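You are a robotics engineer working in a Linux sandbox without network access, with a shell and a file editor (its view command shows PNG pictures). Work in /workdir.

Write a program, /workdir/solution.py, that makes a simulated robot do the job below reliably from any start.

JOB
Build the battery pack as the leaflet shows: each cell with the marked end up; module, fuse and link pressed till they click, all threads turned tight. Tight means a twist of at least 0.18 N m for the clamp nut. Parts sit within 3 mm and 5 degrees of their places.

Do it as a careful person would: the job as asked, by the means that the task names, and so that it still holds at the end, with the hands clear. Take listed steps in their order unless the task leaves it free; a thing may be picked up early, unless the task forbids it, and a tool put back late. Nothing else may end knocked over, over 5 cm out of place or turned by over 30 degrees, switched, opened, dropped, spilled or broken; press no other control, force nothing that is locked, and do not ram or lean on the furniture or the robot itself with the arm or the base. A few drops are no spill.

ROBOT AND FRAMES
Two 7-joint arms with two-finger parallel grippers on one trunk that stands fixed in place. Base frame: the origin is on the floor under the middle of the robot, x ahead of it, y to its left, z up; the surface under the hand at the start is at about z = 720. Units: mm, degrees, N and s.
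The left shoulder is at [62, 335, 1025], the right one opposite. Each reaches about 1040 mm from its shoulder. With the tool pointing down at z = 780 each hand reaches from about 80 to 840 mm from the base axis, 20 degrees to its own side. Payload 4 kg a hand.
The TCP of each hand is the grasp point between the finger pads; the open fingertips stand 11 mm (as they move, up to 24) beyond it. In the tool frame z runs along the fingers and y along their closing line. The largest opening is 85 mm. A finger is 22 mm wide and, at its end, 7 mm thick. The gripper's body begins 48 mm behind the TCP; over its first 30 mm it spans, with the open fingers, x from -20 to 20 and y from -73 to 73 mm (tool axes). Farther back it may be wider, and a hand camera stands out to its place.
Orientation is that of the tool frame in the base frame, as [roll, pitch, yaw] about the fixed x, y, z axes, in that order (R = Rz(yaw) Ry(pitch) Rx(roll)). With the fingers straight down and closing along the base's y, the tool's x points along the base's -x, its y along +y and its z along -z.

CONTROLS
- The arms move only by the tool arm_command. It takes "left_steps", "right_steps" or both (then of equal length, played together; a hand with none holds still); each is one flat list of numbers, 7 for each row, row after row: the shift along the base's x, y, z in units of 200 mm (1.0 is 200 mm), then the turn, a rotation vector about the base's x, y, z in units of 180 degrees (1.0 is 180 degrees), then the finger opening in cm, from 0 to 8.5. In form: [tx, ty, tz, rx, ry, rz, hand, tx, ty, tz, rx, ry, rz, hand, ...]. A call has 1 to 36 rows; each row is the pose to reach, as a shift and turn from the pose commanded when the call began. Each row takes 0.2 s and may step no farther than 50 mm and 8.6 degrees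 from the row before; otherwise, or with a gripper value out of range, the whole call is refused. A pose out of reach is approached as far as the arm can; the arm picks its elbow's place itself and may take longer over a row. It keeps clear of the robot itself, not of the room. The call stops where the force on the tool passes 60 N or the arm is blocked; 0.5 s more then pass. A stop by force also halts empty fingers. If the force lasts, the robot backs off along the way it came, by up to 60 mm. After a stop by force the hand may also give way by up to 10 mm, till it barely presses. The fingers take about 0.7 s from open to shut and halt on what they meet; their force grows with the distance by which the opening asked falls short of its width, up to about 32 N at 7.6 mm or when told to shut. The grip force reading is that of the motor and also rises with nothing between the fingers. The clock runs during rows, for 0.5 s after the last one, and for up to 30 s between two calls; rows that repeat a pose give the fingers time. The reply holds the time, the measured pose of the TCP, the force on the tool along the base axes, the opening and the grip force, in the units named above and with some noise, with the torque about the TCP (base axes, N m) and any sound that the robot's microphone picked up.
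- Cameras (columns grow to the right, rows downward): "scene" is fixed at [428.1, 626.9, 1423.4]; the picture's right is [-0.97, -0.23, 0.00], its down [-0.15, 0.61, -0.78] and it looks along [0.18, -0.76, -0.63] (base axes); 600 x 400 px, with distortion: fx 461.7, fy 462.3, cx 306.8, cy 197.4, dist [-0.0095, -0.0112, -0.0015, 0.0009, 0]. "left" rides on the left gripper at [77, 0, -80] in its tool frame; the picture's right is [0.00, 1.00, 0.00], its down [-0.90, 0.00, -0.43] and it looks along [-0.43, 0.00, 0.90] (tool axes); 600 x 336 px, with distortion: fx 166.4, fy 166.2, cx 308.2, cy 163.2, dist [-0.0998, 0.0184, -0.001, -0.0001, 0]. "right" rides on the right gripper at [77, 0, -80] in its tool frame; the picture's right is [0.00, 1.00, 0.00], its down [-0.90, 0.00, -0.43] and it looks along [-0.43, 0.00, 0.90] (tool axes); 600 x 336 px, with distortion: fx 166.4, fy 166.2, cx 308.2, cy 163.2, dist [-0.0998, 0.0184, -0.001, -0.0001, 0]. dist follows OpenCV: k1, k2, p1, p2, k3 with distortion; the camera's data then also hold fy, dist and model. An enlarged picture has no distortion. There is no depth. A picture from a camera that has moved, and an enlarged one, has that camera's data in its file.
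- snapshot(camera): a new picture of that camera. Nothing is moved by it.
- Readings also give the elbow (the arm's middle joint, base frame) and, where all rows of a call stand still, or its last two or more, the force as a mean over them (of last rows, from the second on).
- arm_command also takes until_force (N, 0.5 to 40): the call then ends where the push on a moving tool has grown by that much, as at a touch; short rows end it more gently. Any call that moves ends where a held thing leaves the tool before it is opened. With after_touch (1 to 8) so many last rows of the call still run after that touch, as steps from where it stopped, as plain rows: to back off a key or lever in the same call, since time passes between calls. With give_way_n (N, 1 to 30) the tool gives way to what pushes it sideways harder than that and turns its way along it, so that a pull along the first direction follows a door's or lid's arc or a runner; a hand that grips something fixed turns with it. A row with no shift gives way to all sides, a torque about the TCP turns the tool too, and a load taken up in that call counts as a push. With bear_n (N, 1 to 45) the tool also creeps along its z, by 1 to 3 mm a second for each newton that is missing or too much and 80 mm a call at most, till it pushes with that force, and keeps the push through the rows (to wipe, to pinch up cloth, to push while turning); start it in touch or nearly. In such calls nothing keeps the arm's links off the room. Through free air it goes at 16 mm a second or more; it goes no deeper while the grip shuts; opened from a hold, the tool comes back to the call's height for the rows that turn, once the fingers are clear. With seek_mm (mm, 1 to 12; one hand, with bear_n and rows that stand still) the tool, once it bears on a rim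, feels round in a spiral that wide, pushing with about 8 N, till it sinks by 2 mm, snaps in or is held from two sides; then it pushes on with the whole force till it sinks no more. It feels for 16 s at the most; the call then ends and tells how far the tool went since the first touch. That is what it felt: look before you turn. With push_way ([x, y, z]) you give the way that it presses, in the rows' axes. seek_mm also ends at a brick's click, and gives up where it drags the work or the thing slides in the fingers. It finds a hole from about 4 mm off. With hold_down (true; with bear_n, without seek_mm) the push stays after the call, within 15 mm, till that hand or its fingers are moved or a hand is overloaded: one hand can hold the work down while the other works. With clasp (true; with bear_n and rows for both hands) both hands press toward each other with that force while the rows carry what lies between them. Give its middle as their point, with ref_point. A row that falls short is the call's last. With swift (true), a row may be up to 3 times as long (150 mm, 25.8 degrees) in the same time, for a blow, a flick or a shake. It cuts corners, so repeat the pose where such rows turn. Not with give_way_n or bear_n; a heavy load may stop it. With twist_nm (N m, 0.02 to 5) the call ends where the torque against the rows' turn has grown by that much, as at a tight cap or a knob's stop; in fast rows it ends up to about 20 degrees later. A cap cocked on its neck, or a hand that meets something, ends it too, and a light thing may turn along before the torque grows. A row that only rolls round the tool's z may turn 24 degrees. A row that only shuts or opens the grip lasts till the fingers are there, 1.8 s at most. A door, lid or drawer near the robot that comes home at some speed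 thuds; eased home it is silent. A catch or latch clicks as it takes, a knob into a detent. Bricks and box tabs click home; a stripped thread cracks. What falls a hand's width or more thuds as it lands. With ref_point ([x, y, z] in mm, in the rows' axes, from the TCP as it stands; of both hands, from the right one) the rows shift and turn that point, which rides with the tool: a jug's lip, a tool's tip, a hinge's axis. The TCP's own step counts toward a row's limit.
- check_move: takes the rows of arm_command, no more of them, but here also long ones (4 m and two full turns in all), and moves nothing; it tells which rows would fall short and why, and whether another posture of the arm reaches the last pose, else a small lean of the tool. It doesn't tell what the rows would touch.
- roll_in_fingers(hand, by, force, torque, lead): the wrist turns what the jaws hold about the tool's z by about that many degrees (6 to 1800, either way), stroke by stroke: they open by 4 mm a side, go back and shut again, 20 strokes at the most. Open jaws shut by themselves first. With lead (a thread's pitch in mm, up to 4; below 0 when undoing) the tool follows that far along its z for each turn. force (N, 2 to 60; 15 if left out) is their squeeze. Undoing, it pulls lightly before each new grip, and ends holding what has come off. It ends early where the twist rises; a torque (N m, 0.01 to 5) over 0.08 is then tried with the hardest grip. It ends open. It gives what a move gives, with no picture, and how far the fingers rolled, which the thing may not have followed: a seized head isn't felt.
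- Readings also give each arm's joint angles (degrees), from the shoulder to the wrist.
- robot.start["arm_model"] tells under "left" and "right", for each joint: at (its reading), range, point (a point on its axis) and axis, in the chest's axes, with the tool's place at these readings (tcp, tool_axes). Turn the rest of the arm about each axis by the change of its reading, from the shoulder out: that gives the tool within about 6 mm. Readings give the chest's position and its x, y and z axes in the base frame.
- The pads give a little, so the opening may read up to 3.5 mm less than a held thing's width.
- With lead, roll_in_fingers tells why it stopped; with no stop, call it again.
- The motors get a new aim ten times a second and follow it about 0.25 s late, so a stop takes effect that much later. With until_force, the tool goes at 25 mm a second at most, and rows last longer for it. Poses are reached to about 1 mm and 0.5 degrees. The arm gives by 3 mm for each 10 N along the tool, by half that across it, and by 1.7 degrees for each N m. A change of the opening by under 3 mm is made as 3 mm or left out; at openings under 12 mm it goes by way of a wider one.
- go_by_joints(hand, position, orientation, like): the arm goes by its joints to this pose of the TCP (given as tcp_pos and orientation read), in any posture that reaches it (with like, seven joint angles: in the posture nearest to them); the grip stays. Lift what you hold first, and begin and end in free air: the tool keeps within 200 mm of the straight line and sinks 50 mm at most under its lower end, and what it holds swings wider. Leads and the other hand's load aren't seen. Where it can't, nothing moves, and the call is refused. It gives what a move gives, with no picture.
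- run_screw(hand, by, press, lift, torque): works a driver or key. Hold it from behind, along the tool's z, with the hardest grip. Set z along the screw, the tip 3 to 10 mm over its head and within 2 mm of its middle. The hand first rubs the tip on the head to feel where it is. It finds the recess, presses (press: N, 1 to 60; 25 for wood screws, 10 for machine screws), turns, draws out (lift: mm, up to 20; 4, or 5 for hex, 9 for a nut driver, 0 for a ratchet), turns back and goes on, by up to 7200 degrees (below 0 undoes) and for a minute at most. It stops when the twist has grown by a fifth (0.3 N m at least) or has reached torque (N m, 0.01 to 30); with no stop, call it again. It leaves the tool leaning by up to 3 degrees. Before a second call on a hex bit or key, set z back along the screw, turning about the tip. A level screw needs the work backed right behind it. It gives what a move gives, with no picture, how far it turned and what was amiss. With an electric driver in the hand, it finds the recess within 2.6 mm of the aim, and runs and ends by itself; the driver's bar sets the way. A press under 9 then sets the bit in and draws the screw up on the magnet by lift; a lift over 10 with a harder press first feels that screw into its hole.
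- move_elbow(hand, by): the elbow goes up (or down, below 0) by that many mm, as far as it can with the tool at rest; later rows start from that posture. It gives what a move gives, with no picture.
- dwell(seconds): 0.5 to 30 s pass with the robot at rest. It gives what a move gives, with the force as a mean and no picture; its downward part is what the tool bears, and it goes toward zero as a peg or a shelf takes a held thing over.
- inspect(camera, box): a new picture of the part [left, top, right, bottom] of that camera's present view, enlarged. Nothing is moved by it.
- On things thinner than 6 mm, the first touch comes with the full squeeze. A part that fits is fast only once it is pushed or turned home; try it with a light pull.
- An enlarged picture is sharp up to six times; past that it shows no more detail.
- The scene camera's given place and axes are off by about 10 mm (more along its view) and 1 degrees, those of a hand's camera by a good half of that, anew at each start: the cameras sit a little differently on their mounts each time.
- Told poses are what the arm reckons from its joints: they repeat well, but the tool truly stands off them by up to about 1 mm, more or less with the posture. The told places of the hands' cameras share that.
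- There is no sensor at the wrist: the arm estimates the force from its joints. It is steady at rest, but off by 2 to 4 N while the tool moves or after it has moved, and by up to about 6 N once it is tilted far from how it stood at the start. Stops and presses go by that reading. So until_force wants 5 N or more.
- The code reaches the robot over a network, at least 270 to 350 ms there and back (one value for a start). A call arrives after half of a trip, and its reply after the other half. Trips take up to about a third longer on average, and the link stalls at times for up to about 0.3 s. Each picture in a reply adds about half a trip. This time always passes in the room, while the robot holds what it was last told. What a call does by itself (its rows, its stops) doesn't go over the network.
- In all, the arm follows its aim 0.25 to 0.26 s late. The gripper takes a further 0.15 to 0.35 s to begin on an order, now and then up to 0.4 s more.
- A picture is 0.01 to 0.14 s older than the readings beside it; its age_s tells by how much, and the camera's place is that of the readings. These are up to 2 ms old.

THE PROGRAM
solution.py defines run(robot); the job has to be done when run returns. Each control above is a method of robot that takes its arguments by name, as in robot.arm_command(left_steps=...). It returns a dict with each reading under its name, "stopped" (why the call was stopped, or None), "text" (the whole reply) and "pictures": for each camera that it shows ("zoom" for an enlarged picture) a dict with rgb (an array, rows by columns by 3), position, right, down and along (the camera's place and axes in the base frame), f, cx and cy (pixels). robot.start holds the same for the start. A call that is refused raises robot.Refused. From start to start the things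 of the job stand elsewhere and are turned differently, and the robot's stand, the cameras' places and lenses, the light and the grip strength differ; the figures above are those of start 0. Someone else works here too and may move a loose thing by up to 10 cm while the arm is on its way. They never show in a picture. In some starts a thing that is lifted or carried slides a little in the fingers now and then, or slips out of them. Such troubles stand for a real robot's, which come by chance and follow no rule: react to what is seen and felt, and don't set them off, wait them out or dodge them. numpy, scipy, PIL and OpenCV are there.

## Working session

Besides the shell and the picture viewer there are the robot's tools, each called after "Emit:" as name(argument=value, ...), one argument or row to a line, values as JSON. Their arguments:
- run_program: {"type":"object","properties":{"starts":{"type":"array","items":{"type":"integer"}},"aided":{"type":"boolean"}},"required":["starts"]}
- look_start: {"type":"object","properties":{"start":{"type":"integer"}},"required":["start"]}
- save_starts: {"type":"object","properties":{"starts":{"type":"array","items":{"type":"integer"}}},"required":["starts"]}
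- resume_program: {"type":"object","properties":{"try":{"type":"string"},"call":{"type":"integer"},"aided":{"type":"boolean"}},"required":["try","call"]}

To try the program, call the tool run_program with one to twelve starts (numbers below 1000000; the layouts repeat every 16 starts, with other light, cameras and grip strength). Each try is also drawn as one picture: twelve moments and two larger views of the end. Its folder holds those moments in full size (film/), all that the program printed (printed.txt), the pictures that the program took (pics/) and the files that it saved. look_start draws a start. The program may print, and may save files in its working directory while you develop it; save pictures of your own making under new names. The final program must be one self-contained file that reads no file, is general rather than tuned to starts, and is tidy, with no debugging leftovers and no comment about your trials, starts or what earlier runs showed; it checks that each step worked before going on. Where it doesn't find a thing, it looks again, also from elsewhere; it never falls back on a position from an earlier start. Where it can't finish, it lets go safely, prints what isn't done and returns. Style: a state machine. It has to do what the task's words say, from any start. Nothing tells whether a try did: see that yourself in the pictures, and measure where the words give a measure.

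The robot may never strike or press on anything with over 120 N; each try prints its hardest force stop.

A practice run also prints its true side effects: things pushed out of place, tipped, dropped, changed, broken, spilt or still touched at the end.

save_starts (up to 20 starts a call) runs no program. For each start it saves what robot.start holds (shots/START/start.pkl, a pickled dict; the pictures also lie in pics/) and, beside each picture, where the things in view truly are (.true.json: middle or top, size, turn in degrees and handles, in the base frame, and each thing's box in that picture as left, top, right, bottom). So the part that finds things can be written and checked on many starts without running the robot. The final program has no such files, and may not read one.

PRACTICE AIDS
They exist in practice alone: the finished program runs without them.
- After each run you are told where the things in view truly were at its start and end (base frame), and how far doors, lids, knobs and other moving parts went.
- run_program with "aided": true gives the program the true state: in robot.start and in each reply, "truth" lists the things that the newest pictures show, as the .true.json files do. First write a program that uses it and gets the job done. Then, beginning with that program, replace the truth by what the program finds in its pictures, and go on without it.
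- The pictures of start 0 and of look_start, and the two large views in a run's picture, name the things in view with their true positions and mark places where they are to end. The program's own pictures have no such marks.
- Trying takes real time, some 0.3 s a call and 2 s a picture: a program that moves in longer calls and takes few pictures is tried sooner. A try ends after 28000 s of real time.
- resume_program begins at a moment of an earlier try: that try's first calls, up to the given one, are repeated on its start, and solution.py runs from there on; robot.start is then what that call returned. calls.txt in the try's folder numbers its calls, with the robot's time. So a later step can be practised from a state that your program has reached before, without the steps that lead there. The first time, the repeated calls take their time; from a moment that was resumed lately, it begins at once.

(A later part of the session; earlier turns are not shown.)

```bash
cd /workdir; cat src/c_vision.py src/c_zbench.py
```

```text
# ---------------------------------------------------------------- finding things in pictures

def likeness(kind, views, turn, places, most=400):
    """How well the part, so turned, fits the views at each of these places: about 1 at best."""
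    points, normals, codes = kind.spots
    points, normals, halo, halo_normals = (apply(turn, each) for each in (points, normals, *kind.halo))
    chosen = sample(np.flatnonzero((points[:, 2] > kind.buried) & (normals[:, 2] > -0.9)), most)
    points, normals, codes = points[chosen], normals[chosen], codes[chosen]
    halo, halo_normals = sample(halo, most // 2), sample(halo_normals, most // 2)
    groups = 1.0 * (codes[:, None] == np.unique(codes))
    credit, seen = np.zeros((2, len(places), groups.shape[1]))
    spill, around = np.zeros((2, len(places)))
    for view in views:
        shown = view.shows(places, margin=np.ptp(points, axis=0).max() / 2)
        toward = unit(view.pose[:3, 3] - places[shown])
        colours = view.colour_at(view.project(places[shown, None] + points))
        weights = np.maximum(toward @ normals.T - 0.15, 0) * (colours != HIDDEN)
        credit[shown] += (weights * ((colours == codes) - 0.5 * (colours == COLOUR_CODE["mat"]))) @ groups
        seen[shown] += weights @ groups
        colours = view.colour_at(view.project(places[shown, None] + halo))
        weights = (np.abs(toward @ halo_normals.T) < 0.5) & (colours != HIDDEN)
        spill[shown] += (weights & (colours == COLOUR_CODE[kind.colour])).sum(axis=1)
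        around[shown] += weights.sum(axis=1)
    shares = np.sqrt(seen)
    return dot(shares, credit / (seen + 0.5)) / (shares.sum(axis=1) + 0.1) - 0.8 * spill / (around + 1)


def likeness_at(kind, views, pose):
    return likeness(kind, views, shifted(pose, -pose[:3, 3]), pose[None, :3, 3])[0]


def coloured_places(colour, views, places, margin):
    """Those places near which the colour shows in a fair share of the views."""
    votes, voters = np.zeros((2, len(places)))
    offsets = grid([-margin, 0, margin], [-margin, 0, margin], [0])
    for view in views:
        shown = np.flatnonzero(view.shows(places))
        colours = view.colour_at(view.project(places[shown, None] + offsets))
        votes[shown] += (colours == COLOUR_CODE[colour]).any(axis=1)
        voters[shown] += (colours != HIDDEN).all(axis=1)
    return places[votes > 0.45 * voters]


def search(kind, views, area, rests, most=1):
    """The likeliest poses, well apart, with their likeness. A rest is a height with the turns to try there."""
    found = []
    for height, turns in rests:
        places = coloured_places(kind.colour, views, np.c_[area, np.full(len(area), height)], 0.42 * kind.size[0])
        rough = sample(places, 20000 // len(turns))
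        if len(places):
            scores = np.array([likeness(kind, views, turn, rough, 50) for turn in turns])
            leads = np.argsort(-scores, axis=None)[:15 + 6 * most]
            for which in np.unique(leads // len(rough)):
                near = cKDTree(rough[leads[leads // len(rough) == which] % len(rough)]).query(places)[0] < 14
                found += [(score, shifted(turns[which], place))
                          for score, place in zip(likeness(kind, views, turns[which], places[near]), places[near])]
    best = []
    for score, pose in sorted(found, key=lambda entry: -entry[0]):
        if len(best) < most and all(norm(pose[:2, 3] - other[:2, 3]) > 17 for _, other in best):
            best.append((score, pose))
    return best


def outline_points(kind, solid, pose, view):
    """Points where a vivid colour ends on the outline of one solid of a part.

    Returns the points, the directions out of that colour in the picture, and the colour's codes.
    """
    pixels = view.project(apply(pose, solid.corners))
    starts = cv2.convexHull(pixels.astype(np.float32), returnPoints=False).ravel()
    ends = np.roll(starts, -1)
    sides = pixels[ends] - pixels[starts]
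    lengths = np.r_[0, np.cumsum(norm(solid.corners[ends] - solid.corners[starts], axis=1))]
    along = spaced(0.4, lengths[-1] - 0.4, max(lengths[-1] / 160, 1.2))
    side = np.searchsorted(lengths, along) - 1
    share = ((along - lengths[side]) / np.diff(lengths)[side])[:, None]
    points = solid.corners[starts[side]] * (1 - share) + solid.corners[ends[side]] * share
    outward = unit(sides[side, ::-1] * [1, -1])
    outward *= np.sign(dot(outward, pixels[starts[side]] - pixels.mean(axis=0)))[:, None]
    camera = inv(pose) @ view.pose
    eye, aside = camera[:3, 3], 0.4 * outward @ camera[:3, :2].T
    inner, outer = kind.colours_along(eye, np.vstack([points - aside, points + aside]) - eye).reshape(2, -1)
    keep = (inner == COLOUR_CODE[solid.colour]) & (outer != inner)
    if COLOUR_CODE[solid.colour] not in VIVID:
        inner, outward, keep = outer, -outward, keep & np.isin(outer, VIVID)
    return apply(pose, points[keep]), outward[keep], inner[keep]


def outlines(kind, views, pose):
    """Each view that has any of the part's outline, with the points, directions and colours of that."""
    found = []
    for view in views:
        pieces = [outline_points(kind, solid, pose, view) for solid in kind.solids if solid.colour]
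        found.append((view, *map(np.concatenate, zip(*pieces))))
    return [outline for outline in found if len(outline[1])]


def find_edges(view, points, outward, codes, reach):
    """Where its colour ends, within reach of each outline point.

    Returns the points that could be seen, the normals of the planes from the camera through their
    edges, and which of them had an edge.
    """
    scale = view.f / norm(points.mean(axis=0) - view.pose[:3, 3])
    band = int(np.clip(round(scale), 2, 5))
    offsets = np.arange(-int(reach * scale) - 2 * band, int(reach * scale) + 2 * band + 1)
    centres = view.project(points)
    colours = view.colour_at(centres[:, None] + offsets[:, None] * outward[:, None])
    sums = [np.cumsum(mask, axis=1) for mask in (colours == codes[:, None], colours == HIDDEN)]
    inner, middle, outer = sums[0][:, :-2 * band], sums[0][:, band:-band], sums[0][:, 2 * band:]
    fall = (2 * middle - inner - outer) / band * (sums[1][:, 2 * band:] == sums[1][:, :-2 * band])
    cuts = offsets[band:-band] + 0.5
    best = np.argmax(fall - 0.3 * np.abs(cuts) / cuts[-1], axis=1)
    edges = centres + cuts[best, None] * outward
    profile = view.rgb_at(edges[:, None] + np.linspace(-2.5, 2.5, 11)[:, None] * outward[:, None])
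    contrast = profile[:, :1] - profile[:, -1:]
    inside = np.clip(dot(profile - profile[:, -1:], contrast) / (dot(contrast, contrast) + 1), 0, 1)
    edges += (inside.sum(axis=1) / 2 - 2.75)[:, None] * outward
    planes = unit(np.c_[outward, -dot(outward, edges - view.centre) / view.f] @ view.pose[:3, :3].T)
    found = fall.max(axis=1) > 0.7
    seen = found | (view.colour_at(centres) != HIDDEN)
    return points[seen], planes[seen], found[seen]


def snap_outline(kind, views, guess, spread):
    """Of many poses spread round the guess, the one with most of its outline near an edge of its colour."""
    pose, best = guess, np.zeros(6)
    for narrowing, band in ((1.0, 1.3), (0.35, 0.9), (0.12, 0.6)):
        tries = np.vstack([best, best + narrowing * np.random.default_rng(0).normal(size=(1200, 6))])
        steps, found = (tries - best) @ spread, outlines(kind, views, pose)
        every = 1 + sum(len(outline[1]) for outline in found) // 300
        hits = [np.zeros((len(steps), 1))]
        for view, *outline in found:
            points, outward, codes = (each[::every] for each in outline)
            pixels = view.project(points + steps[:, None, :3] + np.cross(np.radians(steps[:, None, 3:]), points - pose[:3, 3]))
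            across = outward * max(band * view.f / norm(pose[:3, 3] - view.pose[:3, 3]), 1.5)
            inner, outer = view.colour_at(pixels - across), view.colour_at(pixels + across)
            hits.append((inner == codes) & (outer != codes) & (outer != HIDDEN))
        winner = np.argmax(np.hstack(hits).mean(axis=1) - 0.012 * dot(tries, tries))
        pose, best = stepped(pose, steps[winner]), tries[winner]
    return pose


def fit_outline(kind, views, guess, play, axes=np.eye(3), reach=2.0):
    """Moves the part till its outlines lie on the edges in the views.

    play tells how far the guess may be off, along and about the given axes. Returns the pose and the
    share of the visible outline that lies on an edge.
    """
    spread = np.kron(np.eye(2), axes.T) * np.array(play, float)[:, None]
    pose, prior, share = snap_outline(kind, views, guess, spread), inv(spread).T, 0.0
    for reach in np.maximum(reach * np.array([1, 1, 0.6, 0.35, 0.2]), 1.2):
        rows = [np.zeros((0, 8))]
        for view, *outline in outlines(kind, views, pose):
            points, planes, found = find_edges(view, *outline, reach)
            levers = np.radians(np.cross(points - pose[:3, 3], planes))
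            rows.append(np.c_[planes, levers, dot(planes, view.pose[:3, 3] - points), found])
        rows = np.vstack(rows)
        slopes, gaps = rows[rows[:, 7] > 0, :6], rows[rows[:, 7] > 0, 6]
        if len(gaps) < 8:
            return pose, 0.0
        step, moved = np.zeros(6), step_between(guess, pose)
        for width in reach * np.array([0.8, 0.4, 0.25]):
            weights = np.sqrt(160 * len(views) / max(len(gaps), 60) / (1 + ((gaps - slopes @ step) / width) ** 2))
            step = np.linalg.lstsq(np.vstack([slopes * weights[:, None], prior]),
                                   np.r_[gaps * weights, -prior @ moved], rcond=None)[0]
        pose, share = stepped(pose, step), np.sum(np.abs(gaps - slopes @ step) < 0.8) / len(rows)
    return pose, share


def pin_contrast(kind, views, pose):
    """How clearly a part's pins stand out from what lies beside them: 0 to 1."""
    contrasts = [np.zeros(1)]
    for view, pin in itertools.product(views, kind.solids[1:] if kind.pins else []):
        aside = np.ptp(pin.outline[:, 1]) / 2 + 1.8
        points = grid([0], pin.outline[:, 1].mean() + [-aside, 0, aside], spaced(pin.bottom + 2.5, pin.top - 2, 1))
        eye = apply(inv(pose), view.pose[:3, 3])
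        hidden = kind.solids[0].entry(eye, points - eye) < 1
        pixels = view.project(apply(pose, points))
        seen = ~(hidden | (view.colour_at(pixels) == HIDDEN)).reshape(3, -1).any(axis=0)
        left, middle, right = view.rgb_at(pixels.reshape(3, -1, 2))
        contrasts.append(np.sqrt(np.maximum(dot(middle - left, middle - right), 0))[seen])
    return min(np.concatenate(contrasts).mean() / 60, 1)


def fit_part(kind, views, guess, play, reach=2.0):
    """Fits a lying part and finds which way round it lies. Returns its pose, likeness and share of outline."""
    pose, share = fit_outline(kind, views, guess, play, reach=reach)
    if len(kind.lookalikes) > 1:
        pose = max((pose @ turn for turn in kind.lookalikes),
                   key=lambda pose: likeness_at(kind, views, pose) + pin_contrast(kind, views, pose))
    return pose, likeness_at(kind, views, pose), share


# ---------------------------------------------------------------- the cradle's label

LABEL_CORNERS = grid([-14, 14], [-104, 104], [0, 22])
MARKS = [(slot % 2 == 1, pose) for slot, y in enumerate(SLOT_Y)
         for pose in (frame(0, y, 0), frame(8.1, y, 13.8, pitch=-90))]
MARK_CORNERS = np.vstack([apply(pose, grid([-6, 6], [-12, 12], [0])) for _, pose in MARKS])
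ROW_BOX = np.array([[(8.5, -116, 0), (36, 116, 70)]])


def readable_marks(camera, tool, boxes):
    """How much of the label shows past the boxes from this tool pose in the cradle's frame: 0 to 8."""
    eye = tool @ camera.on_tool
    local = apply(inv(eye), MARK_CORNERS)
    clear = (np.all(np.abs(local[:, :2]) < (1.2, 0.85) * local[:, 2:], axis=1)
             & ~crosses(boxes, camera.on_tool[:3, 3], apply(inv(tool), MARK_CORNERS))
             & ~crosses(ROW_BOX, eye[:3, 3], MARK_CORNERS))
    facing = [angle(eye[:3, 3] - pose[:3, 3], pose[:3, 2]) < 60 for _, pose in MARKS]
    return (clear.reshape(-1, 4).all(axis=1) & facing).reshape(-1, 2).any(axis=1).sum()


def read_marks(view, cradle):
    """The middles of the label's plus and minus marks: in the cradle's frame and in the picture."""
    fine, room = 0.25, 26
    across, along = np.meshgrid(*[np.arange(-half - room, half + room + 1) * fine for half in (28, 46)], indexing="ij")
    u, v = np.abs(across[room:-room, room:-room]), np.abs(along[room:-room, room:-room])
    minus = (v < 4) & (u < 1) | (v > 10.7) | (u > 6.2)
    patch = np.stack([across, along, 0 * along], -1)
    found = []
    for plus, mark in MARKS:
        pose = cradle @ mark
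        pixels, sight = view.project(apply(pose, patch)), view.pose[:3, 3] - pose[:3, 3]
        if angle(sight, pose[:3, 2]) > 68 or np.any(view.colour_at(pixels[room:-room:8, room:-room:8]) == HIDDEN):
            continue
        shape = (minus | plus & (v < 1) & (u < 4.3)).astype(np.float32)
        shape = cv2.GaussianBlur(shape, (0, 0), 0.8 * norm(sight) / view.f / fine)
        match = cv2.matchTemplate(view.rgb_at(pixels).min(axis=2), shape, cv2.TM_CCOEFF_NORMED)
        _, score, _, (column, row) = cv2.minMaxLoc(match)
        if score > 0.6 and 0 < column < 2 * room and 0 < row < 2 * room:
            shift = [at - room + (low - high) / (2 * (low - 2 * top + high) - 1e-9) for at, (low, top, high) in
                     ((row, match[row - 1:row + 2, column]), (column, match[row, column - 1:column + 2]))]
            found.append(np.r_[mark[:3, 3], view.project(apply(pose, np.r_[shift, 0] * fine))])
    return np.reshape(found, (-1, 5))


def sight_label(view, near):
    """Looks for the label round this pose. Returns the cradle's rough pose and the marks, or None."""
    area = near[:2, 3] + grid(spaced(-21, 21, 3), spaced(-21, 21, 3))
    turns = [frame(yaw=heading(near) + turn) for turn in spaced(-6, 6, 2)]
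    found = [pose for score, pose in search(CRADLE, [view], area, [(near[2, 3], turns)]) if score > 0.35]
    found += [snap_outline(CRADLE, [view], pose, np.diag([3, 4, 0, 0, 0, 1.5])) for pose in found]
    marks, pose = max(((read_marks(view, pose), pose) for pose in [near] + found), key=lambda pair: len(pair[0]))
    if len(marks) < 3:
        return None
    pose = fit_label([(view, marks)], pose)[0]
    marks = read_marks(view, pose)
    return (pose, marks) if len(marks) >= 4 and np.ptp(marks[:, 1]) > 70 else None


def fit_label(sightings, guess, camera=None, rise=1.0):
    """The cradle's pose from marks in views, and how far they miss; with a camera, that is calibrated too."""
    def misses(x):
        if camera:
            camera.correction = stepped(np.eye(4), x[4:])
        pose = frame(*x[:3], yaw=x[3])
        return np.concatenate([(view.project(apply(pose, marks[:, :3])) - marks[:, 3:]).ravel()
                               * norm(view.pose[:3, 3] - x[:3]) / view.f for view, marks in sightings])

    def residuals(x):
        return np.r_[misses(x) / 0.5, (x[2] - guess[2, 3]) / rise, x[4:] / np.repeat([8.0, 0.8], 3)[:len(x) - 4]]

    start = np.r_[guess[:3, 3], heading(guess), np.zeros(6 if camera else 0)]
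    x = least_squares(residuals, start, loss="soft_l1").x
    return frame(*x[:3], yaw=x[3]), np.median(np.abs(misses(x)))



# ---------------------------------------------------------------- the bench and what lies on it

@dataclass(eq=False)
class Part:
    kind: Kind
    pose: np.ndarray

    @property
    def points(self):
        return apply(self.pose, self.kind.points)


def count_colours(views, points, *groups):
    """For each group of colours, in how many views each point shows one of them."""
    colours = np.array([np.where(view.shows(points), view.colour_at(view.project(points)), HIDDEN) for view in views])
    return [np.isin(colours, [COLOUR_CODE[name] for name in group]).sum(axis=0) for group in groups]


class Bench:
    """The blue mat, the boards that stand behind it, and the wooden things on and beside it."""

    def __init__(self, views, cradle):
        xs, ys = spaced(380, 920, 4), spaced(-760, 680, 4)
        floor = grid(xs, ys, [TABLE])
        blue, other = count_colours(views, floor, ["mat"], ["pale", "green"])
        mask = cv2.morphologyEx((blue > other).reshape(len(xs), -1).astype(np.uint8), cv2.MORPH_OPEN, np.ones((3, 3)))
        _, patches, sizes, _ = cv2.connectedComponentsWithStats(mask)
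        self.mat = floor[(sizes[patches.ravel(), cv2.CC_STAT_AREA] > 250) & (mask.ravel() > 0)]
        if len(self.mat) < 1500:
            raise Setback("the mat was not seen")
        middle, sides, turn = cv2.minAreaRect(self.mat[:, :2].astype(np.float32))
        self.pose = frame(*middle, TABLE, yaw=(turn + 45) % 90 - 45)
        self.half = np.sort(sides) / 2 + 2
        boards = grid([self.half[0] + 18], spaced(-700, 700, 8), spaced(0, 280, 8))
        boards[:, 0] += np.minimum(0.3 * boards[:, 2], 32)
        self.boards, self.wood = apply(self.pose, boards), self.wooden_things(views, cradle)

    def area(self, gap, front, back, left, right):
        """Points all over the mat and these margins round it."""
        across, along = self.half
        points = grid(spaced(-across - front, across + back, gap), spaced(-along - right, along + left, gap), [0])
        return apply(self.pose, points)[:, :2]

    def wooden_things(self, views, cradle):
        """Fills the room that looks wooden from all sides; only beside the mat is any of it tall."""
        columns, layers = self.area(2.5, 20, 10, 20, 170), []
        columns = columns[cKDTree(cradle.points[:, :2]).query(columns)[0] > 4]
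        beside = apply(inv(self.pose), np.c_[columns, np.zeros(len(columns))])[:, 1] < -self.half[1] - 10
        for height in (4, 12.5, 19, 29, 42, 56, 70, 85, 100):
            points = np.c_[columns, np.full(len(columns), TABLE + height)]
            wood, blue, other = count_colours(views, points, ["wood"], ["mat"],
                                              ["green", "pale", "red", "yellow", "orange"])
            solid = (wood > 1 + 4 * blue + np.where(beside, 3, 0.7) * other) & (beside | (height < 35))
            solid[solid] = cKDTree(columns[solid]).query_ball_point(columns[solid], 6, return_length=True) > 5
            columns, beside = columns[solid], beside[solid]
            layers.append(points[solid])
        return np.vstack(layers)

    def carve(self, view):
        """Drops the supposed wood through which a close view sees something blue."""
        self.wood = self.wood[count_colours([view], self.wood, ["mat", "blue"])[0] == 0]


def level_play(kind, pose, shift, turn):
    """Play along the table and about the vertical, unless such a turn would not show."""
    return [shift, shift, 0.1, 0.05, 0.05, turn if kind.period or abs(pose[2, 2]) < 0.98 else 0.05]


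def resting_play(kind, pose):
    """How far a lying part may be from where the search has it; only some parts are found leaning."""
    return [6, 6, 3, 8, 8, 8] if any(pitch % 90 for pitch, _ in kind.rests) else level_play(kind, pose, 6, 8)


def settled(kind, pose):
    """The pose of a small part, set exactly into one of its rests if it is nearly so."""
    for pitch, height in [] if kind.long else kind.rests:
        rest = frame(*pose[:2, 3], TABLE + height, pitch=pitch, yaw=heading(pose @ frame(yaw=90)) - 90)
        step = step_between(pose, rest)
        if abs(step[2]) < 3 and norm(step[3:]) < (5 if pitch % 90 else 10):
            return rest
    return pose


def find_loose(kind, views, bench, known, most, thorough=False):
    """Up to so many parts of a kind that are none of the known ones, with their scores, the likeliest first.

    A thorough search also covers the table beside the mat and the ways in which a fallen part lies.
    """
    beside = 110 * thorough
    area = bench.area(5 if kind.long else 3, 15, -25 if kind.long else 5, 15 + beside,
                      0 if kind.colour == "green" else 130 + beside)
    taken = [part.points[:, :2] for part in known if part.kind in (CRADLE, kind)]
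    area = area[cKDTree(np.vstack(taken)).query(area)[0] > 6]
    guesses = []
    for rests, count in [(kind.rests, most + 4)] + [(kind.falls, 3)] * thorough:
        guesses += search(kind, views, area, [(TABLE + height, kind.turns(pitch)) for pitch, height in rests], count)
    fits = []
    for _, guess in guesses:
        pose, score, share = fit_part(kind, views, guess, resting_play(kind, guess), reach=12 if kind.long else 5)
        if score > 0.28 and share > 0.1:
            oddness = abs(pose[2, 2] ** 2 - np.cos(np.radians(kind.rests[0][0])) ** 2)
            fits.append((score + share - 0.2 * oddness, pose))
    found = []
    for score, pose in sorted(fits, key=lambda fit: -fit[0]):
        if all(norm(pose[:2, 3] - other.pose[:2, 3]) > 17 for _, other in found):
            found.append((score, Part(kind, pose)))
    return found
```

```bash
cd /workdir; cat src/d_hand.py src/e_plan.py
```

```text
# ---------------------------------------------------------------- one arm with its gripper and camera

UPPER_ARM, FOREARM, WRIST_TO_TCP = 420.8, 314.4, 309.5
LONGEST_REACH = 727.0
ELBOW_SWINGS = np.arange(0.0, 61.0, 10.0)
ROW_SHIFT, ROW_TURN, MOST_ROWS = 45.0, 8.0, 36


def swing_and_twist(pose):
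    """The tool's tilt from straight down as a rotation vector, and its turn about its own axis."""
    tilt = unit(np.cross(-UP, pose[:3, 2])) * angle(-UP, pose[:3, 2])
    upright = stepped(pose, np.r_[0, 0, 0, -tilt])
    return tilt, heading(upright) + 180


class Hand:
    def __init__(self, robot, name):
        self.robot, self.name = robot, name
        self.side = 1 if name == "left" else -1
        self.shoulder = np.array([62.0, 335.0 * self.side, 1025.0])
        self.reply = robot.start
        self.aim = self.told_pose
        self.opening = min(self.width, 85.0)
        self.camera = Camera(robot.start["pictures"][name], self.aim)
        self.calibrated = False
        self.clicks = 0         # how many of its moves have ended with a click heard
        self.shunned = []       # tool poses at which something went wrong

    def reading(self, key):
        return self.reply[f"{self.name}_{key}"]

    @property
    def told_pose(self):
        return frame(*self.reading("tcp_pos"), *self.reading("orientation"))

    @property
    def pose(self):
        return shifted(self.told_pose, UP * self.camera.rise)

    @property
    def width(self):
        return self.reading("width")

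    # -- what the arm can reach

    def wrist_joints(self, poses):
        """Reach, and joints 5 to 7 for each swing of the elbow, at each of these tool poses."""
        along, closing = poses[:, None, :3, 2], poses[:, None, :3, 1]
        arm = poses[:, None, :3, 3] - WRIST_TO_TCP * along - self.shoulder
        reach = norm(arm, axis=-1, keepdims=True)
        way, length = arm / reach, np.clip(reach, 150, UPPER_ARM + FOREARM - 1)
        outward = self.side * unit(np.cross(UP, way))
        swings = np.radians(ELBOW_SWINGS)[:, None]
        aside = np.cos(swings) * self.side * np.cross(way, outward) + np.sin(swings) * outward
        ahead = (length ** 2 + UPPER_ARM ** 2 - FOREARM ** 2) / (2 * length)
        elbow = ahead * way + np.sqrt(UPPER_ARM ** 2 - ahead ** 2) * aside
        forearm = unit(length * way - elbow)
        hinge = unit(np.cross(forearm, along))
        return (reach[:, 0, 0], angle_about(forearm, unit(np.cross(elbow, forearm)), hinge),
                angle(forearm, along), self.side * angle_about(along, hinge, -closing))

    def strain(self, poses, unwound=False):
        """How awkward each pose is for the arm: 0 is easy, 1 is near a limit, over 4 out of reach."""
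        reach, fifth, sixth, seventh = self.wrist_joints(np.asarray(poses))
        if unwound:
            seventh = np.unwrap(seventh, period=360, axis=0)
            seventh += 360 * np.round((self.reading("joint angles")[6] - seventh[0]) / 360)
        wrist = (excess(np.abs(fifth), 80, 40) + excess(-sixth, -40, 12) + excess(sixth, 100, 7)
                 + excess(np.abs(seventh), 140, 15) + (ELBOW_SWINGS / 80) ** 2)
        stretch = excess(reach, 560, 250) + excess(reach, 690, 30) + excess(reach, 722, 3) + excess(-reach, -330, 35)
        return wrist.min(axis=1) + stretch + excess(-self.side * np.asarray(poses)[:, 1, 3], 90, 130)

    def misgivings(self, poses):
        """A penalty for each pose that is like one at which something went wrong."""
        return sum(0.8 * ((norm(poses[:, :3, 3] - bad[:3, 3], axis=1) < 10) & (dot(poses[:, :3, 0], bad[:3, 0]) > 0.94))
                   for bad in self.shunned)

    def within_reach(self, pose, most=LONGEST_REACH - 10):
        """The pose, drawn toward the shoulder at its height as far as the reach demands."""
        arm = pose[:3, 3] - WRIST_TO_TCP * pose[:3, 2] - self.shoulder
        over = norm(arm[:2]) - np.sqrt(max(most ** 2 - arm[2] ** 2, 1))
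        return shifted(pose, -max(over, 0) * unit(arm * [1, 1, 0]))

    def can_follow(self, poses):
        every = int(np.ceil(len(poses) / MOST_ROWS))
        reply = self.robot.check_move(**self.rows(poses[::-every][::-1]))
        return "fall short" not in reply["text"]

    # -- moving

    def rows(self, poses):
        rows, last = [], np.zeros(3)
        for pose in poses:
            shift, turn = np.split(step_between(self.aim, pose), 2)
            last = min(turn, turn - 360 * unit(turn), key=lambda turn: norm(turn - last))
            rows += [*shift / 200, *last / 180, self.opening / 10]
        return {f"{self.name}_steps": [float(value) for value in rows]}

    def follow(self, poses, **options):
        """Plays the poses as rows. Returns why the arm stopped, or None."""
        for first in range(0, len(poses), MOST_ROWS):
            part = poses[first:first + MOST_ROWS]
            self.reply = self.robot.arm_command(**self.rows(part), **options)
            self.clicks += bool(re.search("heard:.*(click|snap)", self.reply["text"]))
            self.aim = part[-1]
            if self.reply["stopped"] or "bear_n" in options or norm(self.pose[:3, 3] - self.aim[:3, 3]) > 4:
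                self.aim = self.pose
            if self.reply["stopped"]:
                return self.reply["stopped"]
        return None

    def use(self, control, **arguments):
        self.reply = getattr(self.robot, control)(hand=self.name, **arguments)
        self.aim = self.pose

    @staticmethod
    def line(start, goal, shift=ROW_SHIFT):
        step = step_between(start, goal)
        count = max(1, int(np.ceil(max(norm(step[:3]) / shift, norm(step[3:]) / ROW_TURN))))
        return [stepped(start, step * (row + 1) / count) for row in range(count)]

    def play(self, poses):
        stopped = self.follow(poses)
        if stopped:
            raise Setback(f"the {self.name} arm was held up: {stopped}")

    def move(self, goal, shift=ROW_SHIFT):
        """A straight move through free air."""
        self.play(self.line(self.aim, goal, shift))

    def lift(self, height):
        self.move(self.within_reach(shifted(self.aim, UP * height), LONGEST_REACH), 8)

    def feel(self, goal, force=8, shift=4.5):
        """A slow straight move that ends at a touch. Tells whether there was one."""
        return bool(self.follow(self.line(self.aim, goal, shift), until_force=force))

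    def bear(self, force, seconds, **options):
        """Pushes straight down with this force."""
        return self.follow([self.aim] * round(seconds * 5), bear_n=force, push_way=[0, 0, -1], **options)

    def set_opening(self, opening):
        self.opening = float(np.clip(opening, 0, 85))
        self.follow([self.aim])

    def routes(self, goal, floor, load):
        """Paths to the goal on which gripper and load cross above the floor, the easiest first."""
        points = np.vstack([box_corners(gripper_boxes(max(self.opening, self.width))), load])
        tilt, twist = swing_and_twist(self.aim)
        last_tilt, last_twist = swing_and_twist(goal)
        turn = (last_twist - twist + 180) % 360 - 180
        step, found = goal[:3, 3] - self.aim[:3, 3], []
        for turn in (turn, turn - np.copysign(360, turn)):
            count = int(np.ceil(max(norm(step) / 40, np.hypot(turn, norm(last_tilt - tilt)) / 7.5, 1)))
            path = [self.aim]
            for share in np.linspace(0, 1, count + 1):
                pose = pointing(self.aim[:3, 3] + share * step, twist + share * turn)
                pose = stepped(pose, np.r_[0, 0, 0, tilt + share * (last_tilt - tilt)])
                pose = shifted(pose, UP * max(floor - apply(pose, points)[:, 2].min(), 0))
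                path += self.line(path[-1], self.within_reach(pose, LONGEST_REACH), 30 if share == 0 else ROW_SHIFT)
            path += self.line(path[-1], goal, 20)
            found.append((self.strain(path, unwound=True).max() + count / 30, path[1:]))
        return [path for _, path in sorted(found, key=lambda route: route[0])]

    def travel(self, goal, floor, load=NO_LOAD):
        """Goes up, across and down to the goal; by way of home if the arm's posture allows no other route."""
        path = next(filter(self.can_follow, self.routes(goal, floor, load)), None)
        if not path:
            self.back_off()
            self.go_home()
            path = next(filter(self.can_follow, self.routes(goal, floor, load)), None)
        if not path:
            self.shunned.append(goal)
            raise Setback(f"the {self.name} arm has no way to {goal[:3, 3].round()}")
        self.play(path + [goal] * 2)

    def back_off(self):
        """Goes up and toward the robot, well clear of the bench."""
        x, _, z = self.aim[:3, 3]
        self.move(self.within_reach(shifted(self.aim, UP * max(900 - z, 0))), 20)
        self.move(self.within_reach(shifted(self.aim, (min(520 - x, 0), 0, max(1000 - self.aim[2, 3], 0)))))

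    def go_home(self):
        self.use("go_by_joints", position=[480, 330 * self.side, 1040], orientation=[180, 0, 180 + 40 * self.side],
                 like=[-15, 30, -20, 80, 10, 75, 120])

    # -- looking

    def viewpoint(self, target, yaw, lean, height, aside=10.0):
        """Tool pose at this height from which the target lies that many degrees off the camera's axis."""
        pose = pointing((0, 0, height), yaw, lean)
        eye = pose @ self.camera.on_tool
        sight = (eye @ frame(roll=aside))[:3, 2]
        spot = eye[:3, 3] + sight * (target[2] - eye[2, 3]) / sight[2]
        return self.within_reach(shifted(pose, target - spot))

    def look(self, points=None):
        """An enlarged picture that takes in these points, or all that the fingers leave free."""
        box = [100, 0, 500, 225] if points is None else self.camera.box_round(self.pose, points)
        picture = self.robot.inspect(camera=self.name, box=[float(edge) for edge in box])["pictures"]["zoom"]
        return View(picture, self.camera, self.width)



# ---------------------------------------------------------------- where the parts go and how they can be held

@dataclass(eq=False)
class Seat:
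    name: str
    kind: Kind
    pose: np.ndarray        # in the cradle's frame
    entry: float            # the part first meets the pack this far above its seat
    catch: float = 0.0      # and needs a firm push from this height on
    side: int = 0           # of the hand that has to fill it, if it matters
    filled: bool = False
    fast: bool = False      # whether its part has been pressed home or turned tight

    @property
    def done(self):
        return self.filled and (self.fast or self.kind in (CELL, CLAMP, STRIP))


def leaflet():
    """The seats in the leaflet's order; those of the nuts are where their threads begin."""
    cells = [Seat(f"cell {8 - slot} ({'plus' if slot % 2 else 'minus'} up)", CELL,
                  frame(ROW_X, SLOT_Y[slot], 32.3, pitch=0 if slot % 2 else 180), 24)
             for slot in (7, 5, 3, 1, 6, 4, 2, 0)]
    return cells + [Seat("clamp", CLAMP, frame(ROW_X, 0, 68.2), 13.3),
                    Seat("contact strip", STRIP, frame(ROW_X, 0, 70.3), 10.3),
                    Seat("right nut", NUT, frame(ROW_X, POSTS[0], 85.7), 3.2, side=-1),
                    Seat("left nut", NUT, frame(ROW_X, POSTS[1], 85.7), 3.2, side=1),
                    Seat("guard module", MODULE, frame(-25, 60, 9.5), 6.6, catch=3.7),
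                    Seat("fuse", FUSE, frame(-25, -12, 22), 11, catch=5),
                    Seat("link", LINK, frame(-25, -75, 22.2), 10, catch=3.5)]


@dataclass(eq=False)
class Grip:
    tool: np.ndarray        # in the part's frame
    width: float
    cost: float
    lean: float


def grips(width, lowest, depth, yaws, leans, cost=0.0, side=np.eye(4)):
    """Grips from above whose pads reach down to the lowest point and overlap the part by the depth."""
    pad = grid(spaced(-11, 11, 1), [0], tip_length(width) - spaced(0, 37, 1))
    found = []
    for yaw, lean in itertools.product(yaws, leans):
        points = apply(pointing((0, 0, 0), yaw, lean), pad)
        floor = points[:, 2].min()
        middle = points[points[:, 2] < floor + depth].mean(axis=0)
        tool = pointing(np.subtract(lowest, [middle[0], middle[1], floor]), yaw, lean)
        found.append(Grip(side @ tool, width, cost + (lean / 60) ** 2, lean))
    return found


SPOT = Kind("spot to press on", [], period=0)
LEANS = (0, -15, 15, -30, 30, -45, 45)
LYING = frame(pitch=-90)
GRIPS = {
    CELL: [grip for end in (frame(), frame(pitch=180)) for grip in (
        grips(18.4, (0, 0, 8.5), 24, [0], LEANS, side=end) + grips(18.4, (0, 0, 16.5), 16, [0], LEANS, 0.8, end)
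        + grips(18.4, (19, 0, -6.5), 16, [0, 180], [0], 2, end @ LYING))],
    CLAMP: [grip for y in (0, -25, 25, -50, 50, -75, 75) for grip in grips(26.5, (0, y, -10.5), 10.5, [90], LEANS, (y / 55) ** 2)],
    STRIP: grips(15, (0, 0, 2), 10, [0], LEANS) + grips(20, (0, 0, 2), 10, [90], LEANS, 0.3),
    NUT: grips(25, (0, 0, -6), 11, [0], LEANS),
    MODULE: [grip for x in (0, -4, 4) for grip in grips(24, (x, -6, 2.5), 6.5, [0, 180], LEANS, abs(x) / 4)]
    + grips(17, (0, -6, 2.5), 6.5, [90, 270], LEANS, 0.3),
    FUSE: grips(29, (1.5, 0, -2.6), 7, [0, 180], (0, -20, 20, -35, 35, -45, 45, -55, 55, -62, 62), side=LYING),
    LINK: grips(22, (1.5, 0, -4), 10, [0, 180], (0, -20, 20, -35, 35, -45, 45, -55, 55, -62, 62), side=LYING),
    CRADLE: grips(36, (-25, -12, 2.5), 10, [0], (0, 15, 30, 45)),
    SPOT: grips(0, (0, 0, 0), 1, [0], (0, -15, 15, -30, 30)),
}

TOO_COSTLY = 7.0
PICK_STROKE, RELEASE_STROKE = 9.0, 6.0
HOVER = 60.0


@dataclass
class Hold:
    """A hand holding a part that stands at a pose."""
    hand: Hand
    grip: Grip
    pose: np.ndarray
    cost: float

    @property
    def tool(self):
        return self.pose @ self.grip.tool


@dataclass
class Move:
    """A part's way from where it lies to a seat, or else to a free spot on the mat."""
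    part: Part
    pick: Hold
    place: Hold
    cost: float
    seat: Seat = None
    within: np.ndarray = None   # the part's pose in that seat, in the cradle's frame
    meeting: tuple = None       # the holds of the giving and the taking hand in a handover
    retreat: bool = False       # whether it only empties the hand after a setback


def cheapest(options):
    return min((option for option in options if option), key=lambda option: option.cost, default=None)


class Planner:
    """Chooses hands and grips for one kind of part among the given obstacles."""

    def __init__(self, hands, kind, obstacles):
        self.hands, self.kind, self.obstacles = hands, kind, obstacles
        self.tree = cKDTree(obstacles[:, :2])

    def crowding(self, tool, width, stroke):
        """A penalty for the little room that the gripper has here and on its way down."""
        boxes = gripper_boxes(width + stroke, stroke)
        corners = apply(tool, box_corners(boxes))
        if corners[:, 2].min() < TABLE + 1:
            return np.inf
        near = self.obstacles[np.all((self.obstacles > corners.min(axis=0) - 6) & (self.obstacles < corners.max(axis=0) + 6), axis=1)]
        near, room = apply(inv(tool), near), 6.0
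        for lift in (0, 12, 28, 55):
            points = near - lift * tool[2, :3]
            room = min(room, box_distance(boxes, points[np.all(np.abs(points - (25, 0, -140)) < (85, 82, 175), axis=1)]))
            if room < 0.8:
                return np.inf
        return excess(-room, -6, 3.3)

    def hold(self, hand, grip, poses, stroke, lift=HOVER):
        """The easiest of these poses at which the hand can have the part in this grip, or None."""
        tools = poses @ grip.tool
        upward = tools.copy()
        upward[:, 2, 3] += lift
        costs = (np.maximum(hand.strain(tools), hand.strain(upward)) + hand.misgivings(tools)
                 + excess(angle(tools[:, :3, 2], -UP), 58, 4) + (tools[:, 2, 1] / 0.45) ** 2)
        best = Hold(hand, grip, None, TOO_COSTLY)
        for which in np.argsort(costs):
            if costs[which] < best.cost - 0.05:
                cost = costs[which] + self.crowding(tools[which], grip.width, stroke)
                best = min(best, Hold(hand, grip, poses[which], cost), key=lambda hold: hold.cost)
        return best if best.pose is not None else None

    def holds(self, pose, stroke, like=None, lift=HOVER):
        """The ways to hold the part at a pose, the easiest first; like limits them to some hands and grips."""
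        pairs = [(hold.hand, hold.grip) for hold in like] if like is not None else itertools.product(self.hands, GRIPS[self.kind])
        found = [self.hold(hand, grip, pose @ self.kind.spins, stroke, lift) for hand, grip in pairs]
        return sorted(filter(None, found), key=lambda hold: hold.cost + hold.grip.cost)

    def places(self, pose, side):
        """The ways to hold the part in its seat; a nut has to be turned by the upright tool of its side."""
        if self.kind is NUT:
            return [hold for hold in self.holds(pose, PICK_STROKE, lift=14) if hold.grip.lean == 0 and hold.hand.side == side]
        return self.holds(pose, RELEASE_STROKE)

    @staticmethod
    def direct(part, picks, places):
        return cheapest(Move(part, pick, place, pick.cost + place.cost + pick.grip.cost) for pick in picks for place in places
                        if pick.hand is place.hand and pick.grip is place.grip)

    def handed_over(self, part, picks, places):
        """One hand picks a cell up and the other takes it by the free end."""
        pairs = [Move(part, pick, place, 3 + pick.cost + pick.grip.cost + place.cost + place.grip.cost)
                 for pick in picks for place in places
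                 if pick.hand is not place.hand and pick.grip.tool[2, 3] * place.grip.tool[2, 3] < 0]
        for move in sorted(pairs, key=lambda move: move.cost)[:12]:
            move.meeting = meet(move.pick, move.place)
            if move.meeting:
                return move
        return None

    def free_poses(self, bench, pitch, height, most=10):
        """Poses on the mat with room all round, within easy reach."""
        spots = bench.area(15, -25, -70, -25, -25)
        poses = [frame(*spot, TABLE + height, pitch=pitch, yaw=yaw) for spot in spots for yaw in (0, -25, 25)[:1 + 2 * self.kind.long]]
        spine = grid([0], spaced(-112, 112, 8) if self.kind.long else [0], [0])
        room = np.array([self.tree.query(apply(pose, spine)[:, :2])[0].min() for pose in poses])
        inside = np.array([np.all(np.abs(apply(inv(bench.pose) @ pose, spine)[:, :2]) < bench.half - 10) for pose in poses])
        merit = np.minimum(room, 55) - 0.05 * np.array([norm(pose[:2, 3] - (560, 0)) for pose in poses])
        chosen = []
        for which in np.argsort(-merit):
            if inside[which] and room[which] > 24 and all(norm(poses[which][:2, 3] - other[:2, 3]) > 50 for other in chosen):
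                chosen.append(poses[which])
        yaws = [0] if self.kind.long or not self.kind.period else range(0, 360, 30)
        return [stepped(pose, [0, 0, 0, 0, 0, yaw]) for pose in chosen[:most] for yaw in yaws]

    def staged(self, part, picks, stages, places=None):
        """Puts the part down at that stage from which it gets to its seat most easily."""
        moves = []
        for stage in stages:
            onward = self.direct(part, self.holds(stage, PICK_STROKE, places[:6]), places) if places else None
            move = (onward or not places) and self.direct(part, picks, self.holds(stage, PICK_STROKE, picks[:6]))
            if move:
                move.cost += 2 + (onward.cost if onward else 0)
                moves.append(move)
        return cheapest(moves)


def meet(pick, place):
    """Where in the air two hands can both hold a cell, or None."""
    giver_above = np.sign(pick.grip.tool[2, 3]) * pick.hand.side
    found = []
    for x, tilt, yaw in itertools.product((440, 500), (-30, -15, 0, 15, 30), (-20, 0, 20)):
        poses = frame(x, 0, 930, roll=tilt - 90 * giver_above, yaw=yaw) @ CELL.spins
        pair = []
        for hold in (pick, place):
            tools = poses @ hold.grip.tool
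            lowest = (tools @ np.c_[box_corners(gripper_boxes(30)), np.ones(128)].T)[:, 2].min(axis=1)
            costs = hold.hand.strain(tools) + excess(-lowest, -860, 10) + excess(tools[:, 2, 2], -0.3, 0.4)
            pair.append(Hold(hold.hand, hold.grip, poses[np.argmin(costs)], costs.min()))
        found.append(pair)
    for giver, taker in sorted(found, key=lambda pair: pair[0].cost + pair[1].cost):
        boxes = gripper_boxes(20 + PICK_STROKE, PICK_STROKE)
        skin = np.vstack([grid(*[spaced(low, high, 8) for low, high in box.T]) for box in boxes])
        if giver.cost + taker.cost < 3 and box_distance(boxes, apply(inv(giver.tool) @ taker.tool, skin)) > 6:
            return giver, taker
    return None
```

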